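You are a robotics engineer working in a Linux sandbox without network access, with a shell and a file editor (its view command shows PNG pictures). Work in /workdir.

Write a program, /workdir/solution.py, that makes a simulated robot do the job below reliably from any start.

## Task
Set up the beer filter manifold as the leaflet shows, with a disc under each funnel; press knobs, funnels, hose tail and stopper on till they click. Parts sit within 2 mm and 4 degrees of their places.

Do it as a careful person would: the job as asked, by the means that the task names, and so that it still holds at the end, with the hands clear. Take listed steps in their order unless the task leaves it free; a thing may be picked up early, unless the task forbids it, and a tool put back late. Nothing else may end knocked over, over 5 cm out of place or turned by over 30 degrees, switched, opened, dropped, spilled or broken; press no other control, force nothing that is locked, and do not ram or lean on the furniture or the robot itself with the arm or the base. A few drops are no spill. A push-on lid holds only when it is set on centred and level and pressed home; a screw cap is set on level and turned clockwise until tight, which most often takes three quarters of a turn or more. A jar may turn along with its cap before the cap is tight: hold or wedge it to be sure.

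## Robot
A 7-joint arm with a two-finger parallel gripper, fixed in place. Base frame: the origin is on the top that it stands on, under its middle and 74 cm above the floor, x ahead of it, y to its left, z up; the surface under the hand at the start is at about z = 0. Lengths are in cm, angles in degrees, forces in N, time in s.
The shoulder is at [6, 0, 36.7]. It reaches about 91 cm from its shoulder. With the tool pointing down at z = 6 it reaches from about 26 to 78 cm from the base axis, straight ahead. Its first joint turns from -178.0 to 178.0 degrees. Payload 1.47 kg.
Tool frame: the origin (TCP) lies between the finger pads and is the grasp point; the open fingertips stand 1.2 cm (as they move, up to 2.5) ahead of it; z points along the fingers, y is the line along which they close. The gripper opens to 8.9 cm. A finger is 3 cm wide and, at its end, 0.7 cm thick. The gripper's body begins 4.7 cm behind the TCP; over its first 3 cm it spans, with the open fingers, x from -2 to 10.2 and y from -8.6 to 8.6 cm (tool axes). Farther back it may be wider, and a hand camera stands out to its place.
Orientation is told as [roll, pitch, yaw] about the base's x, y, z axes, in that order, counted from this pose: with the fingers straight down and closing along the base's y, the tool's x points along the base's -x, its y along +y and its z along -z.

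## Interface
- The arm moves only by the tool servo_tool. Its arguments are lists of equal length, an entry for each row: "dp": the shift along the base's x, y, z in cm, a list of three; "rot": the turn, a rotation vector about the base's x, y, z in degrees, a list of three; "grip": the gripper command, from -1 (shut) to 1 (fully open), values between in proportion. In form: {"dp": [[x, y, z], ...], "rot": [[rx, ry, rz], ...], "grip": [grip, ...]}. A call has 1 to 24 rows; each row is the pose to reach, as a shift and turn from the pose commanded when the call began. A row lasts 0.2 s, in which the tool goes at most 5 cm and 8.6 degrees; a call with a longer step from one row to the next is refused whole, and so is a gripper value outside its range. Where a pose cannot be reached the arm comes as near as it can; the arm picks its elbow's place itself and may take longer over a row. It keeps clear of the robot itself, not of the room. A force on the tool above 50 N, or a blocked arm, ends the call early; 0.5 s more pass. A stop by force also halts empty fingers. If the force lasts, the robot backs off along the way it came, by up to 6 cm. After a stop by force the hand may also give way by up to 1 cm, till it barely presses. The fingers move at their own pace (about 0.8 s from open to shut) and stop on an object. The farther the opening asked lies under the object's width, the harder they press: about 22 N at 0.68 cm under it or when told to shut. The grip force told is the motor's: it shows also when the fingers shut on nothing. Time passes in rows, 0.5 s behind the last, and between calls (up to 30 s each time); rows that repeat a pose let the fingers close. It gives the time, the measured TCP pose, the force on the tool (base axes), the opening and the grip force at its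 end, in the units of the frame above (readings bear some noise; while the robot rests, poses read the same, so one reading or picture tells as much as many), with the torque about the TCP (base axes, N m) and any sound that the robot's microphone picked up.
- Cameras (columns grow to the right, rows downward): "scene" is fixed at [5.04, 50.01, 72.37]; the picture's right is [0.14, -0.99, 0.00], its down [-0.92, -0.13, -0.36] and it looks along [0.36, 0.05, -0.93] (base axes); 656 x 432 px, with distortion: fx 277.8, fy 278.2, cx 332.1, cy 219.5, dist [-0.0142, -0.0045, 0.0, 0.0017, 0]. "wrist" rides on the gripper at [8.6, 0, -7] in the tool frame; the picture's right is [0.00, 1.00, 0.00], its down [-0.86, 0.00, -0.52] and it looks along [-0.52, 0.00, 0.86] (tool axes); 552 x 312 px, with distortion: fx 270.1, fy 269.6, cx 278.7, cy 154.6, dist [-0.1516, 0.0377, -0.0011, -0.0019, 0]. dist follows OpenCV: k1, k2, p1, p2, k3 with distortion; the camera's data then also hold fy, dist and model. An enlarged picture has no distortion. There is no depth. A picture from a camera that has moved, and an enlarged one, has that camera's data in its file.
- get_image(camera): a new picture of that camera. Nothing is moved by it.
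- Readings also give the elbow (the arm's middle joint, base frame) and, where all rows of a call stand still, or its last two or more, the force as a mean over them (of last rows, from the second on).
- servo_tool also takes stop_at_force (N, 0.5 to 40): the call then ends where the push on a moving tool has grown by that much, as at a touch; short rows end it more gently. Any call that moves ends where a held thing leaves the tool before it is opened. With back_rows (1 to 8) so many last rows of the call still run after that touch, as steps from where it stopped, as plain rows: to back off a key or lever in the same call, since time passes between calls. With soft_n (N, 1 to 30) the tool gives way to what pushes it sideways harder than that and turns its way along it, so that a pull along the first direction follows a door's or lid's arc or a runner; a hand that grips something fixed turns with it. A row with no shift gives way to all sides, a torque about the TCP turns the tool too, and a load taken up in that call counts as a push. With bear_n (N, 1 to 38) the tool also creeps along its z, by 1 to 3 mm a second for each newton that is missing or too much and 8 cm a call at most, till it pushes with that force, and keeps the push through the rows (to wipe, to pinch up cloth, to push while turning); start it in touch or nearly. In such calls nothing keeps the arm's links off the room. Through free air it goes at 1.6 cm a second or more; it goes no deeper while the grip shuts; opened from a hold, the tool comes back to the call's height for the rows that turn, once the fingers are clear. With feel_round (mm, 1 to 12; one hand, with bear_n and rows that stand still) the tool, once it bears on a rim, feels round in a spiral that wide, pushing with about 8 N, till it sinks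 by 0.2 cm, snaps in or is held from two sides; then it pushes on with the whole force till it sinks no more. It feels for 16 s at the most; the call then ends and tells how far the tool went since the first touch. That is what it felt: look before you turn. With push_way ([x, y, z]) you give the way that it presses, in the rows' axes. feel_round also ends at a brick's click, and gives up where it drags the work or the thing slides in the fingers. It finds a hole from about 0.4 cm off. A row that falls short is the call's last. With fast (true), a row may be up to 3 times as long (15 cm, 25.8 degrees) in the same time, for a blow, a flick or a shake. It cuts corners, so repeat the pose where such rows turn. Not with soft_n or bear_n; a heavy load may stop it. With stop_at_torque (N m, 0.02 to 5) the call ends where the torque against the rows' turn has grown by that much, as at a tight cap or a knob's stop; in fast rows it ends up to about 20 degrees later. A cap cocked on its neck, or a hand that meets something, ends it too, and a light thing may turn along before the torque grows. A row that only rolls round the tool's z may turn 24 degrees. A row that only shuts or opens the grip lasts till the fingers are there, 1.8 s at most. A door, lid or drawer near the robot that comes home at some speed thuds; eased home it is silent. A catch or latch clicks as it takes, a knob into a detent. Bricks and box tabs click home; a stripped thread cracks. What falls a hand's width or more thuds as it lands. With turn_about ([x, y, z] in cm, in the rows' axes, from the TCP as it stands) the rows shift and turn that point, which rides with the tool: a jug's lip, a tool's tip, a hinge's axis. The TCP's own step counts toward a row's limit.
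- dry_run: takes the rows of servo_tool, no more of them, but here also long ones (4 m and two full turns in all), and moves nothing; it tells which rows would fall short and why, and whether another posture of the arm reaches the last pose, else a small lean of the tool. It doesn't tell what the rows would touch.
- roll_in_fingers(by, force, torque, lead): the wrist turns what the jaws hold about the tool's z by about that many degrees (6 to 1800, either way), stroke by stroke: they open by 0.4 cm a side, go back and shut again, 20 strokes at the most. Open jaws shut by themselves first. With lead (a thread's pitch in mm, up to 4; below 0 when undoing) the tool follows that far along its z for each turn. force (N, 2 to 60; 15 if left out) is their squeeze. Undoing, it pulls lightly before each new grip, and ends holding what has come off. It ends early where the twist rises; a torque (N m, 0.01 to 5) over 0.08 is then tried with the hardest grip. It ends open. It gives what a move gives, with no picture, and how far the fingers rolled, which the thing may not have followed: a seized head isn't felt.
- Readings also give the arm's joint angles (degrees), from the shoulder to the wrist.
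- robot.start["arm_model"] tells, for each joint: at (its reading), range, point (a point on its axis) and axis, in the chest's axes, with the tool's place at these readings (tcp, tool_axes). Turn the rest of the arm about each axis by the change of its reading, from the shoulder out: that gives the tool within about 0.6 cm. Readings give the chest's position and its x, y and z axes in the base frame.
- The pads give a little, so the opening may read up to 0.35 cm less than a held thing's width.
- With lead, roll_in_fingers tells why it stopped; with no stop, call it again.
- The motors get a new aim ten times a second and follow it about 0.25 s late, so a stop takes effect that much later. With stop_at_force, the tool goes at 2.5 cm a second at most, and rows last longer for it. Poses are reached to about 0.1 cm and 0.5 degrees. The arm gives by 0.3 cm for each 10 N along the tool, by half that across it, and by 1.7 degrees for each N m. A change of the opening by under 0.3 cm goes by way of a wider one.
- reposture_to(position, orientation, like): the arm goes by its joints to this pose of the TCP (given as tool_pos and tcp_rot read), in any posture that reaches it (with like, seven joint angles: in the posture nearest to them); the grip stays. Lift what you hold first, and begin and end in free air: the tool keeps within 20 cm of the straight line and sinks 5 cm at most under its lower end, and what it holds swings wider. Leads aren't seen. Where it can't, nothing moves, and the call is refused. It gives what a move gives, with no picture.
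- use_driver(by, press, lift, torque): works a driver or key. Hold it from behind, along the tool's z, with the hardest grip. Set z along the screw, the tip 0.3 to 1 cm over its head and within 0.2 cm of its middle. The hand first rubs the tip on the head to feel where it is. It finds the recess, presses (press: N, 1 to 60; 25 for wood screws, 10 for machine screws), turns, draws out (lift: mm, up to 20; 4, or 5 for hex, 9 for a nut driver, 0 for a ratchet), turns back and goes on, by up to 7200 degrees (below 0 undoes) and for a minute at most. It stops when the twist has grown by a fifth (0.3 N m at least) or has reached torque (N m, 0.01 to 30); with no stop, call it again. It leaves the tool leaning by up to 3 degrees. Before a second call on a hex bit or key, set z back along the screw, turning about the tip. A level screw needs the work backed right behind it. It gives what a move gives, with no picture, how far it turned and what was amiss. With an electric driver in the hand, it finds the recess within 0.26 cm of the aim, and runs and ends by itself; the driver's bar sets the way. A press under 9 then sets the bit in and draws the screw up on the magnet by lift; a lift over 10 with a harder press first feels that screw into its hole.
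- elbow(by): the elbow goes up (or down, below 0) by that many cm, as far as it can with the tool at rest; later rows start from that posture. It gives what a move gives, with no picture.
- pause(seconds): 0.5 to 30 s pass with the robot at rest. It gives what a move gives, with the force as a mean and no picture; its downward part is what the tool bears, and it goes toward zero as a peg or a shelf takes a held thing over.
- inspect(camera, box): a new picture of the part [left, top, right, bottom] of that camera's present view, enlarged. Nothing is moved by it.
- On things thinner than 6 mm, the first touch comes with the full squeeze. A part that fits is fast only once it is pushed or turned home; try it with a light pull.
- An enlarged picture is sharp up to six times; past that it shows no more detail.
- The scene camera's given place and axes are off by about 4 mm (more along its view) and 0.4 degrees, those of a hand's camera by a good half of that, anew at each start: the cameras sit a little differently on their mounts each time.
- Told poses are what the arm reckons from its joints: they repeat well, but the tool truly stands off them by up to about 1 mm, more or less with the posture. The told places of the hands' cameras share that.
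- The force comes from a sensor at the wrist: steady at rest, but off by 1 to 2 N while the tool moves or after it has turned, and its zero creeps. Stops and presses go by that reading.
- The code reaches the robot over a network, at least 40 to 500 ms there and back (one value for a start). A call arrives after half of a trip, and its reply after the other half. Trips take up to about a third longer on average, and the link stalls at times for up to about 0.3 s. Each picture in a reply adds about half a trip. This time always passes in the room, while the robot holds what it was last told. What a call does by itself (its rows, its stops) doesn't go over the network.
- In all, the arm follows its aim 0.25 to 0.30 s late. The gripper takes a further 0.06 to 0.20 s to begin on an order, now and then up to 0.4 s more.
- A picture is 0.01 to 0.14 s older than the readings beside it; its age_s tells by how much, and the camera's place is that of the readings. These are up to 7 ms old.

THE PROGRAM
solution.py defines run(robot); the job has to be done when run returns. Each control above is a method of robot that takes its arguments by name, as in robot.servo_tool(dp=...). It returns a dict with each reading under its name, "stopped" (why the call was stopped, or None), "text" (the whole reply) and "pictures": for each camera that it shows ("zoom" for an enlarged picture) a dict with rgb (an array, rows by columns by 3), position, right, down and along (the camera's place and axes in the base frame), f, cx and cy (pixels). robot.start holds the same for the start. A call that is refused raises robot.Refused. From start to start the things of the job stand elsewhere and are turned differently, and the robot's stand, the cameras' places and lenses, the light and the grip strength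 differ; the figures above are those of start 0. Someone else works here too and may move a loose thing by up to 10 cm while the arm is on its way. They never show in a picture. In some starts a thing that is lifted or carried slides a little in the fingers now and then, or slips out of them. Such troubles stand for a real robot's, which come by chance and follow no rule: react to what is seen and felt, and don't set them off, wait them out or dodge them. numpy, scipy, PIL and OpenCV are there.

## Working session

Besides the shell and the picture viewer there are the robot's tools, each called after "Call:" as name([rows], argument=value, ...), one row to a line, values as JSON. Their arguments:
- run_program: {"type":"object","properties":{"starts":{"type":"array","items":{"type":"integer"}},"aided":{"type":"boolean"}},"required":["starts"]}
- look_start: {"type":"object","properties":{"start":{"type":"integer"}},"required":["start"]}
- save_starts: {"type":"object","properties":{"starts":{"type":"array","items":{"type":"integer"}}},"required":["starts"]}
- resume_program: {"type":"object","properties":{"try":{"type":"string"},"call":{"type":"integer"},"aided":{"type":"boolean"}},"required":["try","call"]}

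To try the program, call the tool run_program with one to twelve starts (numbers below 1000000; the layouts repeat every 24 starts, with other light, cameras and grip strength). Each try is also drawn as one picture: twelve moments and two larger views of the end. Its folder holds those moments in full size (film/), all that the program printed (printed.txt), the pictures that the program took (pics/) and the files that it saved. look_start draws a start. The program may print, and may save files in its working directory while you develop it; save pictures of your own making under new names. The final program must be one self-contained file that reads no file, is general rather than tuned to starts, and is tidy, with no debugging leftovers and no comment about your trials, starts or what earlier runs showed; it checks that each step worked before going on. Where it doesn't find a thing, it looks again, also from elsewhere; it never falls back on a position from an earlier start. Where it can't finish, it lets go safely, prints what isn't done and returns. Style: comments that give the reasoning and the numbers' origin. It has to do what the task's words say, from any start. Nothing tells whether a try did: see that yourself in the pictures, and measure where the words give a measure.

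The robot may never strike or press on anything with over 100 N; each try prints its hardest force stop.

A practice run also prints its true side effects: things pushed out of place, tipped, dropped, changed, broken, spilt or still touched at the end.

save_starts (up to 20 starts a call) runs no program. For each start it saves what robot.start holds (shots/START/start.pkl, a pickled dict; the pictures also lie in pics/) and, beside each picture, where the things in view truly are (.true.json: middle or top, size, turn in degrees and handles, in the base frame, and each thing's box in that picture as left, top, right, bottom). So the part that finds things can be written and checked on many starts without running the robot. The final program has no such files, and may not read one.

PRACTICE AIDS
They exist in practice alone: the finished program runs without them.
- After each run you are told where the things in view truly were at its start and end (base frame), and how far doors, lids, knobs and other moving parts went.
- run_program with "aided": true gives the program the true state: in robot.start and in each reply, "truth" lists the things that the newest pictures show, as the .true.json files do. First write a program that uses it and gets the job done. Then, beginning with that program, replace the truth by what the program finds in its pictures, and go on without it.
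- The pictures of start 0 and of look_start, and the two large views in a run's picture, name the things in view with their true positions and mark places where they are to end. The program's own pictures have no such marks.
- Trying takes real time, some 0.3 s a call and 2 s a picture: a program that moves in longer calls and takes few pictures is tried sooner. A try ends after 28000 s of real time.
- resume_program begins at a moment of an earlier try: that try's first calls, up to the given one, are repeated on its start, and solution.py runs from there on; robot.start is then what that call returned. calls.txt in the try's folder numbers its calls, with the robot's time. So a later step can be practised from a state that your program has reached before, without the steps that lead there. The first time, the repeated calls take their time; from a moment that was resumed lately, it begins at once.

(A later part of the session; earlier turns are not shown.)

```bash
cd /workdir && cat src/c_parts.py src/g_bench.py
```

```text
class Block:
    """An obstacle: a box, or a cylinder round its own z, and the margin that its doubtful place asks for."""

    def __init__(self, pose, half, margin, is_round=False):
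        self.pose, self.half, self.margin, self.is_round = pose, np.array(half, float), margin, is_round
        self.opaque = not is_round and self.half.max() > 12  # the big boxes, which hide things from the camera

    def distance(self, points):
        out = np.abs(self.pose.local(points))
        if self.is_round:
            out = np.stack([np.hypot(out[..., 0], out[..., 1]), out[..., 2]], -1) - self.half[1:]
        else:
            out = out - self.half
        return np.linalg.norm(np.maximum(out, 0), axis=-1) + np.minimum(out.max(-1), 0) - self.margin

    def hides(self, points, eye):
        """Which of the points (own frame) does the box hide from the eye?"""
        ways = eye - points + 1e-9
        low, high = (-self.half - points) / ways, (self.half - points) / ways
        return np.minimum(np.maximum(low, high).min(1), 1) > np.maximum(np.minimum(low, high).max(1), 0)


def box(pose, low, high, margin):
    low, high = np.array(low, float), np.array(high, float)
    return Block(pose @ Pose((low + high) / 2), (high - low) / 2, margin)


def drums(pose, sizes, margin):
    """Cylinders round the pose's z, each given by radius, lower end and upper end."""
    return [Block(pose @ Pose((0, 0, (low + high) / 2)), (r, r, (high - low) / 2), margin, True) for r, low, high in sizes]


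def placed(balls, poses):
    """The balls at each of the poses: an array of poses by balls by 4."""
    places, axes = np.array([p.place for p in poses]), np.array([p.axes for p in poses])
    centres = balls[:, :3] @ axes.transpose(0, 2, 1) + places[:, None]
    return np.concatenate([centres, np.broadcast_to(balls[:, 3:], centres.shape[:2] + (1,))], -1)


def clearances(balls, blocks):
    """The least gap between each set of balls and each block: an array of sets by blocks."""
    low, high = (balls[..., :3] - balls[..., 3:]).min((0, 1)), (balls[..., :3] + balls[..., 3:]).max((0, 1))
    gaps = np.full((len(balls), len(blocks)), 99.0)
    for i, block in enumerate(blocks):
        if np.linalg.norm(block.pose.place - np.clip(block.pose.place, low, high)) < np.linalg.norm(block.half) + 5:
            gaps[:, i] = (block.distance(balls[..., :3]) - balls[..., 3]).min(1)
    return gaps


class Kind:
    """A sort of part.

    bulk: cylinders that enclose it (radius, from, to). grips: the stretches that the pads can hold
    (width, from, to), the best first. tilts: the angles of its axis at which it can rest on a table.
    rises: the heights at which it may stand upright, on the table, in its rack or on its pedestal.
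    entry: how far it goes into or over its seat.
    """

    def __init__(self, name, colour, shape, bulk, grips, tilts, rises, entry, clicks):
        self.name, self.colour, self.shape, self.bulk, self.grips = name, colour, shape, bulk, grips
        self.tilts, self.rises, self.entry, self.clicks = tilts, rises, entry, clicks

    def resting(self, spot, tilt, heading=0.0):
        """Its pose on the table with its middle over the spot and its top leaning toward the heading."""
        axes = turn([0, 0, heading]) @ turn([0, tilt, 0])
        pose = Pose(np.array([spot[0], spot[1], 0.0]) - axes @ self.shape.middle * [1, 1, 0], axes)
        return pose.shifted(-UP * self.lowest(pose))

    def lowest(self, pose):
        r, z = self.shape.section.T
        return pose.place[2] + (z * pose.axis[2] - r * np.hypot(*pose.axis[:2])).min()

    def middle(self, pose):
        return pose.apply(self.shape.middle)

    def balls(self, least=0.0):
        """Balls (x, y, z, radius) that stand for it, or for what is wider than that radius, in clearance tests."""
        return np.array([[*level(a)[:2] * (r - 0.3), z, 0.3] for r, low, high in self.bulk if r > least
                         for z in np.linspace(low + 0.3, high - 0.3, int((high - low) / 2) + 2) for a in range(0, 360, 45)])


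# All sections are in cm, measured from close pictures of the parts from several sides.
KNOB = Kind("valve knob", "green", Shape([(0, 0), (1.2, 0), (1.21, 1.87), (1.08, 2), (0, 2)]),
            bulk=[(1.2, 0, 2)], grips=[(2.4, 0, 1.9)], tilts=(0, 90, 180), rises=(0,), entry=1.1, clicks=True)
TAIL = Kind("hose tail", "red",
            Shape([(0, 0), (0.5, 0), (0.59, 0.09), (0.59, 1.4), (1.04, 1.4), (1.04, 2.8), (0.56, 2.8), (0.46, 3.5),
                   (0.57, 3.5), (0.46, 4.2), (0.57, 4.2), (0.46, 4.9), (0, 4.9)], unseen=(1, 7, 9)),
            bulk=[(0.6, 0, 4.9), (1.05, 1.4, 2.8)], grips=[(2.1, 1.4, 2.8), (1.15, 2.9, 4.9), (1.2, 0, 1.3)],
            tilts=(0, 90), rises=(0, 1), entry=1.4, clicks=True)
STOPPER = Kind("stopper", "black",
               Shape([(0, 0), (0.5, 0), (0.59, 0.09), (0.59, 1.4), (1.03, 1.4), (1.03, 3.05), (0.9, 3.2), (0, 3.2)], unseen=(1,)),
               bulk=[(0.6, 0, 1.4), (1.05, 1.4, 3.2)], grips=[(2.1, 1.4, 3.1)], tilts=(0, 90, 180), rises=(0, 1),
               entry=1.4, clicks=True)
HEAD = Kind("filter head", "steel",
            Shape([(0, 0), (0.7, 0), (0.8, 0.1), (0.8, 2.6), (1.4, 2.6), (1.4, 3), (2.4, 4), (2.4, 5.2), (2.31, 5.3),
                   (2.16, 5.3), (2.05, 5.18), (2.05, 4.97), (0, 4.97)], unseen=(1,)),
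            bulk=[(0.8, 0, 2.6), (1.7, 2.6, 3.5), (2.4, 3.5, 5.3)], grips=[(4.8, 4, 5.25), (1.6, 0, 2.5)],
            tilts=(0, 70, 90, 180), rises=(0, 1), entry=2.6, clicks=False)
DISC = Kind("disc", "ivory", Shape([(0, 0), (1.98, 0), (1.98, 0.56), (0, 0.6)], inner=1),
            bulk=[(2, 0, 0.6)], grips=[(4.0, 0, 0.6)], tilts=(0,), rises=(1.8, 0), entry=0.3, clicks=False)
FUNNEL = Kind("funnel", "amber",
              Shape([(2.45, 0), (2.89, 0), (2.89, 1.4), (2.47, 1.4), (2.82, 6.8), (2.48, 6.8), (2.15, 1.4), (1.85, 1.4),
                     (1.85, 1), (2.45, 1)], unseen=(6, 7, 8, 9)),
              bulk=[(2.9, 0, 1.4), (2.8, 1.4, 6.8)], grips=[(5.6, 4.8, 6.8)], tilts=(0, 90, 180), rises=(0,), entry=0.8, clicks=True)
LID = Kind("lid", "blue",
           Shape([(0, 0), (2.29, 0), (2.4, 0.68), (2.9, 0.68), (2.9, 0.9), (2.8, 1), (0.8, 1), (0.8, 2.6), (0.6, 2.8), (0, 2.8)]),
           bulk=[(2.4, 0, 0.7), (2.9, 0.7, 1), (0.8, 1, 2.8)], grips=[(1.6, 1, 2.7), (5.8, 0.65, 1)], tilts=(0, 143, 180), rises=(0,),
           entry=0.7, clicks=False)
KINDS = (KNOB, TAIL, STOPPER, HEAD, DISC, FUNNEL, LID)  # the order of the leaflet's steps

# The manifold's own round fittings, with heights over the table.
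SOCKET = Shape([(0, 5.5), (1.4, 5.5), (1.4, 8.2), (1, 8.2), (0.84, 8), (0.84, 5.7), (0, 5.7)], unseen=(1, 5))
PORT = Shape([(0, 5.1), (1.15, 5.1), (1.15, 6.4), (0.78, 6.4), (0.63, 6.24), (0.63, 5.3), (0, 5.3)], unseen=(1, 5))
VALVE = Shape([(0, 2.1), (1.15, 2.1), (1.15, 4.7), (1.05, 4.8), (0.4, 4.8), (0.4, 5.78), (0.28, 5.9), (0, 5.9)])


class Station:
    """A fitting of the manifold, the parts that it takes (kind, height of the foot), and how many are on."""

    def __init__(self, name, fitting, x, y, takes):
        self.name, self.fitting, self.spot, self.takes, self.filled = name, fitting, np.array([x, y, 0.0]), takes, 0

    def wants(self):
        return self.takes[self.filled][0] if self.filled < len(self.takes) else None

    def seat(self, manifold, layer=None):
        return manifold @ Pose(self.spot + UP * self.takes[self.filled if layer is None else layer][1])

    def pieces(self, manifold):
        return [(self.fitting, manifold @ Pose(self.spot))] + [
            (kind.shape, self.seat(manifold, layer)) for layer, (kind, _) in enumerate(self.takes[:self.filled])]

    def blocks(self, manifold):
        blocks = drums(manifold @ Pose(self.spot), [(self.fitting.radius, 2, 4.8 if self.fitting is VALVE else self.fitting.height)], 0.05)
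        if self.fitting is VALVE:
            blocks += drums(manifold @ Pose(self.spot), [(0.4, 4.8, 5.9)], 0.05)
        for layer, (kind, _) in enumerate(self.takes[:self.filled]):
            blocks += drums(self.seat(manifold, layer), kind.bulk, 0.05)
        return blocks


def manifold_stations():
    """The manifold's frame lies on the table under its middle socket, with x toward the red port."""
    stack = [(HEAD, 5.6), (DISC, 10.58), (FUNNEL, 10.1), (LID, 16.22)]
    columns = (("left", -9.5), ("middle", 0.0), ("right", 9.5))
    return ([Station(f"{name} valve", VALVE, x, -5.2, [(KNOB, 4.8)]) for name, x in columns]
            + [Station("red port", PORT, 15.5, 0, [(TAIL, 5.0)]), Station("black port", PORT, -15.5, 0, [(STOPPER, 5.0)])]
            + [Station(f"{name} socket", SOCKET, x, 0, stack) for name, x in columns])


def manifold_frame_blocks(pose):
    """The pipe, the valves' arms and the two gabled end plates."""
    blocks = [Block(pose @ Pose((0, 0, 3.7), turn([0, 90, 0])), (1.5, 1.5, 18), 0.1, True)]
    blocks += [box(pose, (x - 0.7, -5, 2.8), (x + 0.7, 0, 4.4), 0.1) for x in (-9.5, 0, 9.5)]
    for x in (-18.1, 18.1):
        blocks += [box(pose, (x - 0.65, -y, 0), (x + 0.65, y, z), 0.1) for y, z in ((2.8, 6.3), (4.4, 5.2), (6.1, 3.6))]
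    return blocks


# The robot's mounting plate on its foot, and its column; then the post on the plate's back corner.
ROBOT_STAND = ([box(Pose(), (-14, -13, 6.3), (14.2, 21.5, 10.1), 0.4)] + drums(Pose(), [(15, 0, 2)], 0.3)
               + drums(Pose(SHOULDER), [(6.5, 10, 36)], 0.5))
POST = drums(Pose((-10, 17, 0)), [(2.5, 10, 150)], 0.5)

RACKS = ((10.8, 3.6), (5.6, 2.4))  # half the length, and the height, of the heads' rack and of the small one
LEAFLET_SLOPE = np.radians(59.5)


def leaflet_blocks(pose):
    """The leaflet (42 by 35 cm), its prop, and the wall that it stands against."""
    face = pose @ Pose(axes=turn([0, -np.degrees(LEAFLET_SLOPE), 0]))
    return [box(face, (0, -21.1, -2), (35.5, 21.1, 0), 0.8), box(pose, (9, -21.1, 0), (24, 21.1, 15), 0.8),
            box(pose, (3, -21.1, 0), (24, 21.1, 5), 0.8), box(Pose(pose.place), (20, -200, 0), (40, 200, 200), 1.0)]
UNEXPLORED = box(Pose(), (-200, -200, 0), (200, 200, 31), 0)  # nothing on the table is taller than the leaflet


class Bench:
    """What is known of the table and the things on it, and the looks that keep it up to date."""

    def __init__(self, arm, planner):
        self.arm, self.planner, self.stations, self.manifold = arm, planner, manifold_stations(), None
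        self.fixtures, self.loose, self.doubted, self.table, self.is_calibrated = [UNEXPLORED], [], [], None, False

    def blocks(self, *but):
        blocks = ROBOT_STAND + POST + self.fixtures + [block for thing in self.loose if thing not in but for block in thing.blocks()]
        if self.manifold is not None:
            blocks += manifold_frame_blocks(self.manifold)
            blocks += [block for station in self.stations if station not in but for block in station.blocks(self.manifold)]
        return blocks

    def pieces(self):
        return [piece for station in self.stations for piece in station.pieces(Pose())]

    def missing(self, kind):
        """How many parts of the kind are neither on the manifold nor known to be on the table."""
        wanted = sum(taken is kind for station in self.stations for taken, _ in station.takes[station.filled:])
        return wanted - sum(thing.kind is kind for thing in self.loose)

    def go(self, pose, joints=None):
        self.planner.travel(pose, self.arm.kinematics.solve([pose])[0][0] if joints is None else joints, self.blocks())

    def views_of(self, point, span, distance, headings, lean=15):
        """Pictures of the point and that much (cm) round it, from as near those headings as may be."""
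        views = []
        for heading in headings:
            stance = self.planner.viewpoint(point, distance, heading, self.blocks(), lean)
            if stance is None:
                raise Setback("there is nowhere to look from")
            self.go(stance.arrival, stance.joints)
            views.append(self.arm.close_view(point, span))
        return views

    def sweep(self):
        """Pictures of all the table within reach, from an arc round the robot."""
        views, size = [], np.tile(self.arm.lens["rgb"].shape[1::-1], 2)
        for i, heading in enumerate(np.arange(-108, 109, 18) * (1 if self.arm.joints[0] < 0 else -1)):
            # The picture's wide side lies along the reach. Its inner half needs only every other stop.
            self.go(hand(SHOULDER + 40 * level(heading) + 45 * UP, heading + 90, 18))
            views += [self.arm.enlarged(size * [left, 0.045, left + 0.507, 0.552]) for left in (0.428, 0.138)[:2 - i % 2]]
        return views

    def survey(self):
        """Find everything afresh."""
        chart = Chart(self.sweep())
        balance(self.arm.rig, chart.views)
        leaflet = find_leaflet(chart)
        manifold, score = fit(chart.views, self.pieces(), find_manifold(chart), (1, 1, FIXED), (FIXED, FIXED, 2), 0.8)
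        if leaflet is None or score < LIKELY:
            raise Setback("the leaflet or the manifold did not show")
        if not self.is_calibrated:
            manifold = calibrate(self.arm.rig, chart.views, self.pieces(), manifold)
        self.manifold, self.table, self.fixtures, self.loose = manifold, find_table(chart), leaflet_blocks(leaflet), []
        self.fixtures += find_racks(chart, self.blocks())
        self.add_parts(chart)
        if not self.is_calibrated:
            # Close views from all sides tell the camera's mounting, which the fine work rests on.
            middle, outward = manifold.place + 8 * UP, bearing(manifold.place - SHOULDER)
            views = self.views_of(middle, 7, 16, outward + np.array([0, 90, -90, 180]), lean=0)
            views += self.views_of(middle, 9, 18, outward + np.array([90, -90]), lean=30)
            self.manifold = calibrate(self.arm.rig, views + chart.views, self.pieces(), manifold)
            self.is_calibrated = True

    def add_parts(self, chart, near=None):
        # Those that are easiest to tell come first, and rule out their places for the others.
        for kind in (FUNNEL, LID, DISC, KNOB, TAIL, HEAD, STOPPER):
            if self.missing(kind) > 0:
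                for thing in find_parts(chart, kind, self.missing(kind), self.table, self.blocks(), near, self.doubted):
                    self.loose.append(grounded(thing, thing.middle + 40 * UP, 0.6))
                    self.fixtures += self.loose[-1].stand()

    def look_round(self, point):
        """Bring the loose parts near the point up to date."""
        spot = np.array([point[0], point[1], 2.0])
        views = self.views_of(spot, 15, 38, bearing(spot - SHOULDER) + np.array([70, 0, -70]))
        screens = [(block, block.pose) for block in self.blocks() if block.opaque]
        for thing in [thing for thing in self.loose if apart(thing.middle, spot) < 12]:
            seen = refine(views, thing, 0.5, screens)
            if seen.score < SURE or not seen.is_like(thing, 0.7):
                self.loose.remove(thing)
        self.add_parts(Chart(views), spot)

    def close_look(self, thing):
        """The part as it shows from here, or None if it isn't where it was."""
        view = self.arm.close_view(thing.middle, thing.kind.shape.bound + 1.2)
        guesses = [thing, scan(view.reduced(thing.middle, 12), thing.kind, thing.pose, 1.5)]
        seen = max((refine([view], guess) for guess in guesses), key=lambda other: other.score)
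        return grounded(seen, view.camera.place, 0.35) if seen.score > LIKELY else None

    def locate(self, station, view):
        """Correct the manifold's place by what the view shows of the station; False if it isn't there."""
        held, about = self.arm.load_pieces(), station.seat(Pose()).place
        pose, score = max((fit([view], station.pieces(Pose()), self.manifold, (0.5, 0.5, FIXED), [FIXED] * 3, reach, about, held)
                           for reach in (0.3, 0.9)), key=lambda pair: pair[1])
        if score > LIKELY:
            self.manifold = pose
        return score > LIKELY

    def on_station(self, station, layer, views):
        """The station's part of that layer as the views show it, in its seat or on its rim, and whether it is seated."""
        kind, seat = station.takes[layer][0], station.seat(self.manifold, layer)
        screens, middle = station.pieces(self.manifold)[:layer + 1] + self.arm.load_pieces(), kind.middle(seat)
        # It may be in, on top of the rim, or caught on one side. The seat's own rings would mislead a fit from one start.
        caught = [seat.shifted(UP * kind.entry / 2).turned(6 * level(a), middle) for a in range(0, 360, 60)]
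        coarse = views[0].reduced(middle, 20)
        guesses = sorted((scan(coarse, kind, pose, 1.5, screens) for pose in [seat, seat.shifted(UP * kind.entry), *caught]),
                         key=lambda guess: -guess.score)
        fits = [fit(views, [(kind.shape, Pose())], pose, [0.5] * 3, [5] * 3, 0.25, kind.shape.middle, screens)
                for pose in [seat] + [guess.pose for guess in guesses[:4]]]
        things = [Thing(kind, pose, score * max(colour_match(view, kind, pose) for view in views)) for pose, score in fits]

        def is_seated(thing):
            # Caught on one side, a part tilts by 5 degrees or more. Its size tells its height only roughly,
            # so its place is read off at the seat's height.
            spot = views[0].at_height(views[0].pixels(thing.middle), middle[2])
            return thing.score > LIKELY and thing.tilt < 2.5 and abs(thing.middle[2] - middle[2]) < kind.entry / 2 and apart(spot, middle) < 0.35

        best = max(things, key=lambda thing: thing.score + 0.06 * is_seated(thing))
        return best, is_seated(best)

    def is_ready(self, station, view):
        """Does the view show a socket's next seat free, and the part that it is on in its place?"""
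        layer = station.filled
        return station.fitting is not SOCKET or (self.on_station(station, layer, [view])[0].score < SURE
                                                 and (layer == 0 or self.on_station(station, layer - 1, [view])[1]))

    def inspect(self, station, layer):
        """Go and look at the station's part of that layer from two sides, aslant, so that a tilt shows."""
        kind, seat = station.takes[layer][0], station.seat(self.manifold, layer)
        headings = bearing(self.arm.tool.axes[:, 1]) + np.array([90, 180])
        views = self.views_of(kind.middle(seat), kind.shape.bound + 1.5, 19 + kind.shape.height / 2, headings, lean=-10)
        return self.on_station(station, layer, views)

    def clear_ground(self, near, *but):
        """The spot within easy reach, and well in from the table's edge, that has most room round it."""
        spots = np.array([SHOULDER + r * level(a) for r in range(38, 58, 4) for a in range(-100, 101, 4)])
        spots = spots[self.table.distance(spots) < -13]
        gaps = room([Pose(spot) for spot in spots], np.array([[0, 0, z, 0] for z in (1, 8, 16)], float), self.blocks(*but))
        return spots[np.argmax(np.minimum(gaps, 13) - 0.02 * np.linalg.norm(spots - near, axis=1))]
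```

```bash
cd /workdir && cat src/d_see.py
```

```text
# Scores of true matches run from 0.55 to 0.95; look-alikes stay below 0.5.
SURE, LIKELY = 0.55, 0.38
FIXED = 1e-4  # the spread of a shift or turn that a fit is to leave alone


class Thing:
    """A loose part as last seen, and how well the pictures bore it out (0 to 1)."""

    def __init__(self, kind, pose, score):
        self.kind, self.pose, self.score = kind, pose, score
        self.middle, self.tilt = kind.middle(pose), angle(pose.axis, UP)

    def is_like(self, other, within, degrees=20):
        return np.linalg.norm(self.middle - other.middle) < within and angle(self.pose.axis, other.pose.axis) < degrees

    def blocks(self, margin=0.3):
        return drums(self.pose, self.kind.bulk, margin)

    def stand(self):
        """The pedestal that a raised disc must be on."""
        return drums(self.pose, [(1.6, -self.pose.place[2], 0)], 0.1) if self.kind is DISC and self.pose.place[2] > 1 else []


def fit(views, pieces, pose, shifts, turns, reach, about=(0, 0, 0), screens=(), axes=np.eye(3)):
    """Move a rigid group of pieces from the pose till its outline lies on the views' edges.

    Shifts (cm) and turns (degrees) are how far it may be off along and round the axes;
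    reach (cm) is how far edges are looked for. Returns the pose and the outline's agreement.
    """
    so_far, scale = np.zeros(6), max(view.scale(pose.apply(about)) for view in views)
    for pixels in (np.clip(reach * scale, 4, 40), np.clip(reach * scale / 3, 4, 12), 4):
        centre, group = pose.apply(about), [(shape, pose @ own) for shape, own in pieces]
        outlines = [Outline(view, group, screens) for view in views]
        searches = [EdgeSearch(outline, np.round(pixels)) for outline in outlines if len(outline.points)]
        if not searches:
            return pose, 0.0
        rates = np.vstack([search.motion(centre, axes) for search in searches])
        change = settle(searches, rates, [*shifts, *turns], np.geomspace(pixels / 2, 1, 4), so_far)
        pose, so_far = pose.turned(axes @ change[3:], centre).shifted(axes @ change[:3]), so_far + change
    return pose, match(views, [(shape, pose @ own) for shape, own in pieces], screens)


def match(views, pieces, screens=()):
    """How well the views' edges follow the pieces' outline: near 1 for a perfect match, near 0 by chance."""
    outlines = [Outline(view, pieces, screens) for view in views]
    return sum(outline.support() for outline in outlines) / max(sum(outline.weights.sum() for outline in outlines), 10)


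def colour_match(view, kind, pose):
    """1 if the part's colour fills its outline and ends there, down to 0 if it does neither."""
    view, circle = view.reduced(pose.place, 10), np.array([level(a) for a in range(0, 360, 15)])
    rings = np.array([view.pixels(pose.apply(r * circle + z * UP)) for r, z in kind.shape.section]).round().astype(np.int32)
    inside = np.zeros(view.valid.shape, np.uint8)
    for pair in zip(rings, rings[1:]):
        cv2.fillConvexPoly(inside, cv2.convexHull(np.vstack(pair)), 1)
    outside = cv2.distanceTransform(1 - inside, cv2.DIST_L2, 3) / view.scale(pose.place)
    # In the hand's shadow, a disc may be no lighter than what is round it.
    areas = ("shaded ivory" if kind is DISC else kind.colour, inside > 0), (kind.colour, (outside > 0.3) & (outside < 0.9))
    share, spill = (view.tint(colour)[mask].sum() / max((view.valid[mask] > 0).sum(), 1) for colour, mask in areas)
    # Shadows and highlights, and the funnel's bore and collar, take up to two thirds of the outline.
    return min(1.0, share / 0.33) * (1.0 if kind.colour in ("steel", "black") else max(1 - 2 * spill, 0))


def scan(view, kind, pose, reach, screens=(), plane=np.eye(3)[:2]):
    """Slide the part in a plane, within reach of the pose, to where its outline agrees best."""
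    outline = Outline(view, [(kind.shape, pose)], screens, spacing=3.0)
    if len(outline.points) < 20:
        return Thing(kind, pose, 0.0)
    total, middle = np.cumsum(outline.weights), kind.middle(pose)
    keep = np.searchsorted(total, np.linspace(0, total[-1], 70, endpoint=False))
    steps = np.arange(-reach, reach + 0.01, min(0.22, 2.2 / view.scale(middle)))
    shifts = np.dstack(np.meshgrid(steps, steps)).reshape(-1, 2) @ plane
    moves = (view.pixels(middle + shifts) - view.pixels(middle)).astype(np.float32)
    field = sample(view.field, outline.pixels[keep].astype(np.float32) + moves[:, None])
    scores = field.reshape(len(shifts), -1) @ outline.doubled[keep].ravel() / len(keep)
    return Thing(kind, pose.shifted(shifts[scores.argmax()]), scores.max())


def guesses_near(view, kind, spot, toppled, screens=()):
    """How the part might rest within 2.8 cm of the spot: upright, or else in any other way."""
    view = view.reduced(spot, 10)
    if toppled:
        return [scan(view, kind, kind.resting(spot, tilt, heading), 2.8, screens)
                for tilt in kind.tilts[1:] for heading in range(0, 360, 360 if tilt == 180 else 15)]
    # One picture can't tell a part on the table from one that stands a little higher on the same line of sight.
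    guess = scan(view, kind, kind.resting(spot, 0).shifted(UP * kind.rises[0]), 2.8, screens)
    sight = guess.middle - view.camera.place
    return [Thing(kind, guess.pose.shifted(sight * (rise - kind.rises[0]) / sight[2]), guess.score) for rise in kind.rises]


def refine(views, guess, reach=0.4, screens=()):
    """The guess, fitted to those of the views that show it and scored by outline and colour."""
    kind = guess.kind
    views = [view for view in views if view.sees(guess.middle[None], screens)[0]]
    if not views:
        return Thing(kind, guess.pose, 0.0)
    lean = 1.0 if guess.tilt < 4 or guess.tilt > 176 else 12.0
    pose, score = fit(views, [(kind.shape, Pose())], guess.pose, [0.7] * 3, [lean] * 3, reach, kind.shape.middle, screens)
    return Thing(kind, pose, score * np.mean([colour_match(view, kind, pose) for view in views]))


def grounded(thing, eye, within):
    """The part set straight and moved along the line of sight to a height at which it can rest, if one is that near."""
    kind, pose, sight = thing.kind, thing.pose, thing.middle - eye
    if thing.tilt < 3.5:
        pose = Pose(thing.middle - kind.shape.middle)
    drop = min((rise - kind.lowest(pose) for rise in (kind.rises if thing.tilt < 3.5 else [0])), key=abs)
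    return Thing(kind, pose.shifted(sight * drop / min(sight[2], -1)) if abs(drop) < within else pose, thing.score)


def best_of(views, guesses, tries, screens=()):
    """The most promising guesses that differ from each other, refined; best first."""
    chosen = []
    for guess in sorted(guesses, key=lambda g: -g.score):
        if guess.score > 0.2 and len(chosen) < tries and not any(guess.is_like(other, 0.6, 10) for other in chosen):
            chosen.append(guess)
    return sorted((refine(views, guess, screens=screens) for guess in chosen), key=lambda thing: -thing.score)


def balance(rig, views):
    """Take the camera's colour cast from the ring round the robot, which is mostly bare grey table."""
    ring = np.array([SHOULDER + r * level(a) for r in range(22, 50, 2) for a in range(-90, 91, 2)])
    colours = np.vstack([sample(view.rgb, view.pixels(ring[view.shows(ring)])) for view in views])
    rig.cast = np.median(colours / colours.mean(1, keepdims=True), 0).astype(np.float32)


def calibrate(rig, views, pieces, pose):
    """Fit the camera's mounting and the manifold together, to views of it from several sides."""
    so_far = np.zeros(9)
    for reach in (16, 12, 8, 5, 4):
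        outlines = [Outline(view, [(shape, pose @ own) for shape, own in pieces]) for view in views]
        searches = [(outline.view.camera, EdgeSearch(outline, reach)) for outline in outlines if len(outline.points)]
        rates = np.vstack([np.c_[-search.motion(camera.place, camera.axes), search.motion(pose.place)[:, [0, 1, 5]]]
                           for camera, search in searches])
        change = settle([search for _, search in searches], rates, [0.3] * 6 + [1, 1, 2], np.geomspace(reach / 2, 1, 4), so_far)
        rig.error, so_far = rig.error @ Pose(change[:3], turn(change[3:6])), so_far + change
        pose = pose.turned(UP * change[8], pose.place).shifted([*change[6:8], 0])
    return pose


class Chart:
    """Pictures laid out as a map of the table, for things at a given height."""

    CELL = 0.4
    GRID = np.dstack(np.meshgrid(np.arange(-24, 90, CELL), np.arange(-90, 90, CELL), [0.0], indexing="ij"))

    def __init__(self, views):
        self.views = views

    def layer(self, image_of, z):
        total, count = np.zeros((2, *self.GRID.shape[:2]), np.float32)
        for view in self.views:
            pixels = view.pixels(self.GRID + UP * z)
            shown = sample(view.valid, pixels) > 200
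            total += sample(image_of(view), pixels) * shown
            count += shown
        return total / np.maximum(count, 0.5)

    def colour(self, name, z, blur=0.4):
        return cv2.GaussianBlur(self.layer(lambda view: view.tint(name), z), (0, 0), blur / self.CELL)

    def best_pose(self, marks, headings):
        """The level pose that best lays marks (a layer, points, a weight) on their layers, and its score."""
        rows, columns = self.GRID.shape[:2]
        marks = [(np.pad(layer * weight / len(points), 200), points) for layer, points, weight in marks]
        best = (-9.0, None)
        for heading in headings:
            axes, total = turn([0, 0, heading]), np.zeros((rows, columns), np.float32)
            for layer, points in marks:
                for i, j in np.round(np.array(points) @ axes[:2, :2].T / self.CELL).astype(int) + 200:
                    total += layer[i:i + rows, j:j + columns]
            if total.max() > best[0]:
                best = total.max(), Pose(self.GRID.reshape(-1, 3)[total.argmax()], axes)
        return best[1], best[0]

    def covered(self, blocks, z, room=0.0):
        mask = np.zeros(self.GRID.shape[:2], bool)
        for block in blocks:
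            span = np.linalg.norm(block.half) + block.margin + room
            part = tuple(slice(*np.maximum((block.pose.place[i] + [-span, span] - self.GRID[0, 0, i]) / self.CELL, 0).astype(int))
                         for i in (0, 1))
            mask[part] |= block.distance(self.GRID[part] + UP * z) < room
        return mask


def grid(xs, ys):
    return list(itertools.product(xs, ys))


def find_table(chart):
    """A box round the table's top, which measures 85 by 130 cm and lies square to the robot, from its long edges."""
    grey, x, y = np.log(chart.layer(lambda view: view.rgb[..., 1], 0) + 10), 42.5, 65
    ends, sides = (cv2.dilate(np.minimum(np.abs(cv2.blur(np.gradient(grey, axis=axis), size)), 0.1), np.ones((3, 3), np.uint8))
                   for axis, size in ((0, (15, 1)), (1, (1, 15))))
    marks = [(ends, grid([-x, x], np.linspace(-y, y, 30)), 1.0), (sides, grid(np.linspace(-x, x, 20), [-y, y]), 1.0)]
    return box(chart.best_pose(marks, [0])[0], (-x, -y, -30), (x, y, 30), 0)


def find_leaflet(chart):
    """The leaflet's frame: on the table at the middle of its lower edge, with x toward its back."""
    marks = [(chart.colour("cream", 0, 0.8), grid([-1], range(-18, 19, 6)), -1.0)]
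    for up in (1, 12, 24):
        layer, x = chart.colour("cream", up * np.sin(LEAFLET_SLOPE), 0.8), up * np.cos(LEAFLET_SLOPE)
        marks += [(layer, grid([x], np.linspace(-20.2, 20.2, 7)), 1.0), (layer, grid([x], [-22, 22]), -0.3)]
    pose, score = chart.best_pose(marks, np.arange(-45, 45, 1.5))
    return pose if score > 1.2 else None


def find_manifold(chart):
    """A first guess from its two blue end plates and its red port."""
    blue = chart.colour("blue", 4.5)
    marks = [(blue, grid([-18.1, 18.1], range(-4, 5, 2)), 1.0), (blue, grid([-20.5, 20.5], [-3, 0, 3]), -0.5),
             (chart.colour("red", 6.2, 0.6), [(15.5, 0)], 0.7)]
    return chart.best_pose(marks, np.arange(0, 360, 2.0))[0]


def find_racks(chart, known):
    """Blocks for the two white racks, as far as they show."""
    blocks = []
    for half, top in RACKS:
        layer, along = chart.colour("pale", top) * ~chart.covered(known + blocks, top - 1), np.linspace(0.6 - half, half - 0.6, 8)
        marks = [(layer, grid(along, [-1.4, 1.4]), 1.0), (layer, grid(along[::2], [-2.6, 2.6]), -0.5),
                 (layer, grid([-half - 0.7, half + 0.7], [-1, 1]), -0.3)]
        pose, score = chart.best_pose(marks, np.arange(0, 180, 2.0))
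        if score > 0.35:
            blocks += [box(pose, (-half, -1.95, 0), (half, 1.95, top), 0.25), box(pose, (-half, -3.2, 0), (half, 3.2, 0.5), 0.1)]
    return blocks


def curved_edges(view):
    """The density of edges, less those that run in one direction, over about a head's width."""
    blur, strength = 1.5 * view.f / view.camera.place[2], np.linalg.norm(view.field, axis=2)
    clear = strength > 0.6
    return cv2.GaussianBlur(strength * clear, (0, 0), blur) - np.linalg.norm(cv2.GaussianBlur(view.field * clear[..., None], (0, 0), blur), axis=2)


def find_parts(chart, kind, count, table, known, near=None, doubted=()):
    """Up to that many parts of the kind that are clear of the known blocks, anywhere on the table or near a point.

    Doubted things are those that a closer look did not bear out; their like ranks lower.
    """
    z = kind.shape.middle[2] + np.mean(kind.rises) / 2
    if kind is HEAD:
        # Steel is as grey as the table, so only its curved edges give it away.
        signs = chart.layer(curved_edges, z + 1) > 0.1
    else:
        signs = chart.colour(kind.colour, z) > 0.4
    signs &= chart.covered([table], 0, -2) & ~chart.covered(known, min(z, 2.0), 0.8 if kind is HEAD else 0)
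    if near is not None:
        signs &= np.linalg.norm(chart.GRID[..., :2] - near[:2], axis=2) < 16
    screens = [(block, block.pose) for block in known if block.opaque]
    found, things = [], []
    for toppled in (False, True):
        guesses, taken = [], known + [block for thing in found if thing.score > SURE for block in thing.blocks(0)]
        for spot in np.unique(np.round(chart.GRID[signs & ~chart.covered(taken[len(known):], z, 2)] / 4), axis=0) * 4:
            views = [view for view in chart.views if view.sees((spot + UP * z)[None], screens)[0]]
            for view in sorted(views, key=lambda view: -view.margin(spot + UP * z))[:2 - toppled]:
                guesses += guesses_near(view, kind, spot, toppled, screens)
        guesses = [guess for guess in guesses if guess.score > 0.2 and is_free(guess, taken)]
        for thing in best_of(chart.views, guesses, (10 + 4 * count) * (1 + toppled), screens):
            # The table's own edge, and the floor beyond it, lend their lines to anything near them.
            doubts = sum(thing.is_like(other, 1.2) for other in doubted) + (table.distance(thing.middle) > -7)
            things.append(Thing(kind, thing.pose, thing.score * 0.75 ** doubts))
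        found = []
        for thing in sorted(things, key=lambda thing: -thing.score):
            if thing.score > LIKELY and len(found) < count and is_free(thing, known + [b for f in found for b in f.blocks(0)]):
                found.append(thing)
        if len(found) == count and found[-1].score > SURE and near is None:
            break
    return found


def is_free(thing, blocks):
    """Does the part rest on or near the table, without its body cutting deeply into any of the blocks?"""
    # A stem may stand in a rack's hole, but not in another part.
    body, whole = (clearances(placed(thing.kind.balls(least), [thing.pose]), blocks)[0] for least in (1.0, 0.0))
    gaps = np.where([block.is_round for block in blocks], whole, body) + [block.margin for block in blocks]
    top = thing.pose.apply(UP * thing.kind.grips[0][2])
    return (-1 < thing.kind.lowest(thing.pose) and (gaps > -0.6).all()
            and all(block.distance(top) > -block.margin for block in blocks)
            and all(apart(block.pose.place, thing.middle) > 1.5 for block in blocks if block.is_round))
```

```bash
cd /workdir && cat dev/hooks.py && cat dev/x5.py && ls runs | tail -12 && cat dev/brief.py
```

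```text
# ---------------------------------------------------------------- development hooks (not part of the final file)
import time as _time, traceback as _tb, pickle as _pk, os as _os
_log = open("log.txt", "w"); _T0 = _time.time(); _S = {"t": 0, "n": 0}; _print = print
def LOG(*a):
    _log.write("[%4.0f %4.0fs #%d] " % (_time.time() - _T0, _S["t"], _S["n"]) + " ".join(str(np.round(x, 2).tolist()) if isinstance(x, (np.ndarray, float, np.floating)) else str(x) for x in a) + "\n"); _log.flush()
def print(*a):
    LOG("PRINT", *a); _print(*a)
def _wrap(cls, name):
    def deco(f):
        old = getattr(cls, name)
        setattr(cls, name, lambda self, *a, **k: f(old, self, *a, **k))
    return deco
_VIEWS = []
def _mark(view, pieces, name, screens=()):
    im = np.ascontiguousarray(np.clip(view.picture["rgb"][..., ::-1] * 1.3, 0, 255).astype(np.uint8))
    for p in Outline(view, pieces, screens).pixels: cv2.circle(im, tuple((p * 16).astype(int).tolist()), 14, (0, 255, 0), -1, cv2.LINE_AA, 4)
    cv2.imwrite("m%03d_%s.jpg" % (_S["n"], name.replace(" ", "")), im)
@_wrap(Arm, "note")
def _(old, self, r):
    _S["t"] = r.get("t", _S["t"]); _S["n"] += _S.get("on", 0); _S["on"] = 1
    heard = re.findall(r"heard:.*", r["text"])
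    if heard and heard != ["heard: snap"]: LOG("   ", heard)
    if r.get("stopped") and "as much as was asked" not in r["stopped"]: LOG("    STOPPED", r["stopped"], r.get("tool_pos"), r.get("contact_force"), r.get("finger_gap"))
    if "would fall short" in r["text"]: LOG("    DRY", r["text"][:400])
    _S["truth"] = r.get("truth") or _S.get("truth")
    return old(self, r)
@_wrap(Arm, "enlarged")
def _(old, self, c):
    v = old(self, c); _VIEWS[:] = [v]; return v
@_wrap(Bench, "survey")
def _(old, self):
    LOG("survey"); old(self)
    LOG("  manifold", self.manifold.place, bearing(self.manifold.axes[:, 0]), "rig", self.arm.rig.error.place, turn_vector(self.arm.rig.error.axes), "racks", len(self.fixtures))
    LOG("  found", " ".join("%s%s:%.2f%s" % (t.kind.name[-4:], t.pose.place.round(1).tolist(), t.score, "t%d" % t.tilt if t.tilt > 3 else "") for t in self.loose))
@_wrap(Bench, "look_round")
def _(old, self, p):
    before = list(self.loose); old(self, p)
    LOG("look_round", p, "gone", [(t.kind.name, t.middle.round(1).tolist()) for t in before if t not in self.loose], "new", [(t.kind.name, t.middle.round(1).tolist(), round(t.tilt), round(t.score, 2)) for t in self.loose if t not in before])
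@_wrap(Bench, "close_look")
def _(old, self, t):
    r = old(self, t)
    LOG("  look", *(["none"] if r is None else [r.score, "d", r.middle - t.middle, "tilt", r.tilt, "low", r.kind.lowest(r.pose), "along%", _S["along"]]))
    _mark(_VIEWS[0], [(t.kind.shape, (r or t).pose)], "look" + t.kind.name[-4:]); return r
@_wrap(Bench, "locate")
def _(old, self, st, v):
    a = self.manifold; r = old(self, st, v); held = [(self.arm.load.kind.shape, self.arm.held())] if self.arm.load else []
    LOG("  seat", r, match([v], st.pieces(self.manifold), held), "d", (self.manifold.place - a.place)[:2]); _mark(v, st.pieces(self.manifold), "seat", held); return r
@_wrap(Job, "plan")
def _(old, self, t):
    r = old(self, t); g = r.grasp; tip = g.tool.apply([0, 0, fingertip(g.width)])
    LOG("PLAN", t.kind.name, t.pose.place, "t%d" % t.tilt, "->", r.station.name if r.station else r.goal.place, "a%.0f w%.1f" % (angle(g.tool.axis, -UP) * np.sign(g.tool.axis[0]), g.width), "tip", tip[[0, 2]], "gaps", r.pick.gap, r.place.gap); return r
@_wrap(Job, "take")
def _(old, self, trip):
    e = self.arm.tool.place - trip.pick.tool.place; old(self, trip); LOG("  took err", e, "gap", self.arm.gap, "F", self.arm.force)
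@_wrap(Job, "measure_load")
def _(old, self):
    k, a = self.arm.load.kind, self.arm.held(); old(self); b = self.arm.held(); ax = self.arm.tool.axes
    LOG("  load", match([_VIEWS[0].reduced(a.place, 40)], [(k.shape, b)]), "d", (k.middle(b) - k.middle(a)) @ ax, "turn", swing(a.axis, b.axis) @ ax); _mark(_VIEWS[0], [(k.shape, b)], "load" + k.name[-4:])
@_wrap(Job, "insert")
def _(old, self, seat, *a, **k):
    r = old(self, seat, *a, **k); LOG("  insert", r, (self.arm.held().place - seat.place) @ self.arm.tool.axes, "F", self.arm.force @ self.arm.tool.axes, self.arm.sounds); return r
@_wrap(Job, "press")
def _(old, self, *a):
    r = old(self, *a); LOG("  PRESSED", self.arm.sounds); return r
@_wrap(Bench, "on_station")
def _(old, self, st, layer, views):
    t, ok = old(self, st, layer, views); kind, mid, v = t.kind, t.kind.middle(st.seat(self.manifold, layer)), views[0]
    what = "check" if not self.arm.load else "free" if layer == st.filled else "below"
    LOG("  " + what, kind.name, ok, t.score, "dz", t.middle[2] - mid[2], "off", apart(v.at_height(v.pixels(t.middle), mid[2]), mid), "tilt", t.tilt, "views", len(views))
    if what != "free": _mark(v, [(kind.shape, t.pose)], what + kind.name[-4:], st.pieces(self.manifold)[:layer + 1])
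    return t, ok
@_wrap(Job, "square_up")
def _(old, self, *a):
    r = old(self, *a); LOG("  SQUARED"); return r
@_wrap(Arm, "feel_round")
def _(old, self, f):
    a = self.held().place; old(self, f); LOG("  FEEL", (self.held().place - a) @ self.tool.axes)
@_wrap(Arm, "run")
def _(old, self, control, *a, **k):
    t = self.tool; r = old(self, control, *a, **k)
    if control == "pause" and np.linalg.norm(t.place - self.tool.place) > 0.3: LOG("    settled", self.tool.place - t.place)
    return r
_grounded = grounded
def grounded(thing, eye, within):
    r = _grounded(thing, eye, within); ray = thing.middle - eye; _S["along"] = 100 * ((thing.middle - r.middle) @ ray) / (ray @ ray); return r
def _consts():
    g = globals(); c = {n: v for n, v in g.items() if isinstance(v, (Kind, Shape, Block)) or (isinstance(v, type) and v.__module__ == __name__)}
    c.update({"shape" + k.name: k.shape for k in KINDS}); c.update({"stand%d" % i: b for i, b in enumerate(ROBOT_STAND)}); return c
def _dump(job):
    ids = {id(v): n for n, v in _consts().items()}; ids[id(job.arm.robot)] = "robot"
    class P(_pk.Pickler):
        def persistent_id(self, o): return ids.get(id(o))
        def reducer_override(self, o): return (object.__new__, (type(o),), o.__dict__) if type(o).__module__ == __name__ and not isinstance(o, type) else NotImplemented
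    with open("state%03d.pkl" % _S["n"], "wb") as f: P(f).dump(job)
def _restore(robot, path):
    c = _consts(); c["robot"] = robot
    class U(_pk.Unpickler):
        def persistent_load(self, n): return c[n]
    job = U(open(path, "rb")).load(); _S["n"], _S["on"] = int(path[-7:-4]), 0; job.arm.note(robot.start); return job
@_wrap(Job, "step")
def _(old, self, *a):
    _dump(self); return old(self, *a)
_run = run
def run(robot):
    if "wrist" not in robot.start["pictures"]: robot.start["pictures"]["wrist"] = robot.get_image(camera="wrist")["pictures"]["wrist"]
    try: globals().get("experiment", _run)(robot)
    except Exception: LOG(_tb.format_exc()); raise
    LOG("END")
def experiment(robot):
    job = _restore(robot, "/workdir/runs/021_start4/state418.pkl")
    job.stale, job.unsure = [], []
    try:
        job.work()
    except Setback as setback:
        print(f"Stopped, as {setback}.")
    job.finish()
018_start6
019_start6
020_start6
021_start1
021_start4
021_start5
021_start8
022_start4
023_start10
023_start11
023_start29
023_start9
"""Show only the lines of a log that are out of the ordinary, with the PLAN line they belong to."""
import sys,re,ast
def nums(s): return [float(x) for x in re.findall(r'-?\d+\.?\d*',s)]
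for d in sys.argv[1:]:
    print('=====',d); plan=None; shown=True
    for l in open(f'{d}/log.txt'):
        l=l.rstrip(); m=re.match(r'\[\s*(\d+)\s+(\d+)s #(\d+)\] (.*)',l)
        if not m: print(l[:200]); continue
        n,b=m.group(3),m.group(4).strip(); odd=True
        if b.startswith('PLAN'):
            plan=f'#{n} {b}'; shown=False; v=nums(b.split('gaps')[1])
            odd=not re.search(r' t0 -> .*(valve|port|socket) a-?(0|6|13) ',b) or min(v)<0.15
            if odd: print(plan[:200]); shown=True
            continue
        if b.startswith('look ') and 'none' not in b: v=nums(b); odd=v[0]<0.55 or max(map(abs,v[1:4]))>0.3 or (abs(v[5])>0.01 and abs(v[5]-1.8)>0.01 and abs(v[5]-1)>.01)
        elif b.startswith('took'): v=nums(b); odd=max(map(abs,v[:3]))>0.15
        elif b.startswith('seat'): v=nums(b); odd='False' in b or v[0]<0.48 or max(map(abs,v[1:3]))>0.2
        elif b.startswith('load'): v=nums(b); odd=v[0]<0.55 or max(map(abs,v[1:4]))>0.3 or max(map(abs,v[4:7]))>3
        elif b.startswith('insert'): v=nums(b); odd='False' in b or abs(v[2]+1.25*('disc' in plan))>0.22
        elif b.startswith(('check','below')): v=nums(b); odd='False' in b or v[0]<0.55 or v[2]>0.22 or v[3]>1.6 or abs(v[1])>(0.08 if 'disc' in b else 0.25)
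        elif b.startswith('free'): v=nums(b); odd=v[0]>0.35
        elif b.startswith(('survey','manifold','settled')) or 'it sank and bears' in b: odd=False
        elif b.startswith('found'): odd=True; b=' '.join(x for x in re.findall(r'\w+\[[^]]*\]:\S+',b) if float(x.split(':')[1][:4])<0.62 or 't' in x.split(':')[1]); b='found %d; weak: '%len(re.findall(r'\]:',l))+b
        if odd:
            if not shown and plan: print(plan[:200]); shown=True
            print(f'   #{n}',b[:230], f'({m.group(1)}s)' if b=='END' else '')
```

```bash
cd /workdir && for s in 9 10 11 29; do echo == $s; grep -A9 "PLAN disc" runs/023_start$s/log.txt | grep -v "^--" | grep -E "PLAN disc|load|insert|check|SQUARED|PRINT" | cut -c1-170; done
```

```text
== 9
[ 374  432s #328] PLAN disc [31.17, -11.59, 1.8] t0 -> left socket a0 w4.0 tip [0.0, -0.9] gaps 0.3 4.45
[ 395  464s #350]   load 0.69 d [-0.0, 0.02, -0.13] turn [-0.22, 2.6, 0.0]
[ 400  470s #356]   insert True [-0.08, -0.03, -1.46] F [0.04, 0.13, -0.4] []
[ 403  473s #359]   check disc False 0.82 dz 0.67 off 0.36 tilt 2.1 views 1
[ 424  509s #388] PLAN disc [30.85, -19.61, 1.8] t0 -> middle socket a0 w4.0 tip [0.0, -0.9] gaps 0.3 4.2
[ 447  539s #412]   load 0.87 d [-0.0, 0.01, 0.09] turn [-0.5, -0.65, -0.0]
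[ 453  546s #418]   insert True [0.09, 0.05, -1.18] F [0.12, -0.3, -0.5] []
[ 456  549s #421]   check disc False 0.93 dz 0.25 off 0.87 tilt 8.8 views 1
[ 489  586s #452] PLAN disc [30.54, -27.6, 1.8] t0 -> right socket a0 w4.0 tip [0.0, -0.9] gaps 0.3 4.03
[ 509  621s #475]   load 0.77 d [-0.0, 0.01, -0.01] turn [-0.47, -0.04, -0.0]
[ 513  625s #478]   insert True [-0.01, 0.09, -1.3] F [0.02, -0.42, -0.6] []
[ 515  628s #481]   check disc True 0.99 dz -0.06 off 0.06 tilt 0.53 views 1
== 10
[ 356  415s #308] PLAN disc [26.68, -24.53, 1.8] t0 -> left socket a0 w4.0 tip [0.0, -0.9] gaps 0.3 4.77
[ 382  442s #328]   load 0.78 d [-0.0, 0.03, -0.04] turn [0.26, 2.0, -0.0]
[ 386  449s #334]   insert True [-0.1, -0.03, -1.35] F [-0.24, 0.18, -0.49] []
[ 389  452s #337]   check disc False 0.88 dz 0.08 off 0.77 tilt 7.49 views 1
[ 421  492s #367] PLAN disc [32.13, 11.81, 10.74] t9 -> left socket a-6 w4.0 tip [0.0, 0.3] gaps 0.03 4.01
[ 441  521s #382] PRINT Looking again, as the fingers did not close on the disc.
[ 456  535s #392] PLAN disc [32.14, 11.79, 10.88] t0 -> left socket a0 w4.0 tip [0.0, 0.15] gaps 0.06 5.37
[ 480  564s #410]   load 0.77 d [-0.0, 0.0, 0.12] turn [0.03, 2.33, -0.0]
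[ 488  571s #416]   insert True [0.01, -0.04, -0.12] F [-0.01, 0.1, 0.3] []
[ 490  574s #419]   check disc True 0.96 dz -0.07 off 0.04 tilt 0.79 views 1
[ 491  574s #419] PLAN disc [28.99, -32.16, 1.8] t0 -> middle socket a0 w4.0 tip [0.0, -0.9] gaps 0.3 4.78
[ 510  604s #439]   load 0.64 d [-0.0, 0.04, -0.05] turn [-0.43, 1.99, -0.0]
[ 513  608s #442]   insert True [-0.01, -0.01, -1.36] F [0.07, -0.31, -0.5] []
[ 516  611s #445]   check disc True 0.98 dz -0.07 off 0.03 tilt 0.72 views 1
[ 516  611s #445] PLAN disc [31.3, -39.79, 1.8] t0 -> right socket a0 w4.0 tip [0.0, -0.9] gaps 0.3 4.21
[ 533  638s #464]   load 0.72 d [0.0, 0.02, 0.03] turn [-0.46, 1.35, 0.0]
[ 537  643s #468]   insert True [-0.03, -0.07, -1.25] F [0.22, 0.16, -0.51] []
[ 539  646s #471]   check disc True 0.97 dz -0.03 off 0.06 tilt 0.71 views 1
== 11
[ 389  460s #326] PLAN disc [30.81, -13.53, 1.8] t0 -> left socket a0 w4.0 tip [0.0, -0.9] gaps 0.3 4.7
[ 411  491s #346]   load 0.76 d [0.0, 0.01, 0.04] turn [-0.13, 1.13, 0.0]
[ 417  498s #352]   insert True [-0.06, -0.06, -1.28] F [-0.2, -0.27, -0.89] []
[ 420  502s #355]   check disc True 0.99 dz -0.05 off 0.04 tilt 0.46 views 1
[ 425  502s #355] PLAN disc [31.56, -21.48, 1.8] t0 -> middle socket a0 w4.0 tip [0.0, -0.9] gaps 0.3 4.7
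[ 451  536s #378]   load 0.78 d [0.0, 0.0, -0.12] turn [0.51, 1.87, 0.0]
[ 454  540s #381]   insert True [-0.11, -0.04, -1.44] F [-0.02, -0.22, -0.6] []
[ 457  544s #384]   check disc True 0.85 dz -0.02 off 0.04 tilt 0.44 views 1
[ 457  544s #384] PLAN disc [32.3, -29.44, 1.8] t0 -> right socket a0 w4.0 tip [0.0, -0.9] gaps 0.3 4.24
[ 478  569s #403]   load 0.71 d [-0.0, -0.01, -0.09] turn [0.18, 2.14, -0.0]
[ 485  576s #409]   insert True [0.03, -0.03, -1.39] F [-0.19, -0.27, -0.69] []
[ 488  579s #412]   check disc True 0.99 dz -0.08 off 0.06 tilt 0.47 views 1
== 29
[ 372  440s #308] PLAN disc [33.51, -23.13, 1.8] t0 -> left socket a0 w4.0 tip [0.0, -0.9] gaps 0.3 4.76
[ 392  468s #330]   load 0.74 d [-0.0, 0.02, -0.15] turn [-0.42, 2.28, -0.0]
[ 396  473s #333]   insert True [-0.05, -0.04, -1.42] F [0.01, 0.31, -0.8] []
[ 399  476s #336]   check disc False 0.83 dz 0.11 off 0.4 tilt 6.31 views 1
[ 430  522s #369] PLAN disc [33.44, -31.07, 1.8] t0 -> middle socket a0 w4.0 tip [0.0, -0.9] gaps 0.3 3.99
[ 456  558s #391]   load 0.73 d [0.0, 0.02, 0.04] turn [-0.39, 1.48, 0.0]
[ 462  565s #397]   insert True [-0.05, -0.01, -1.27] F [-0.14, -0.02, -0.1] []
[ 465  569s #400]   check disc True 0.99 dz -0.06 off 0.08 tilt 0.3 views 1
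[ 469  569s #400] PLAN disc [33.38, -39.0, 1.8] t0 -> right socket a0 w4.0 tip [0.0, -0.9] gaps 0.3 4.21
[ 494  603s #422]   load 0.66 d [-0.0, 0.02, -0.11] turn [-0.56, 2.6, -0.0]
[ 498  607s #425]   insert True [-0.02, -0.05, -1.43] F [-0.31, 0.13, -0.49] []
[ 501  611s #428]   check disc True 0.99 dz -0.04 off 0.09 tilt 0.17 views 1
```

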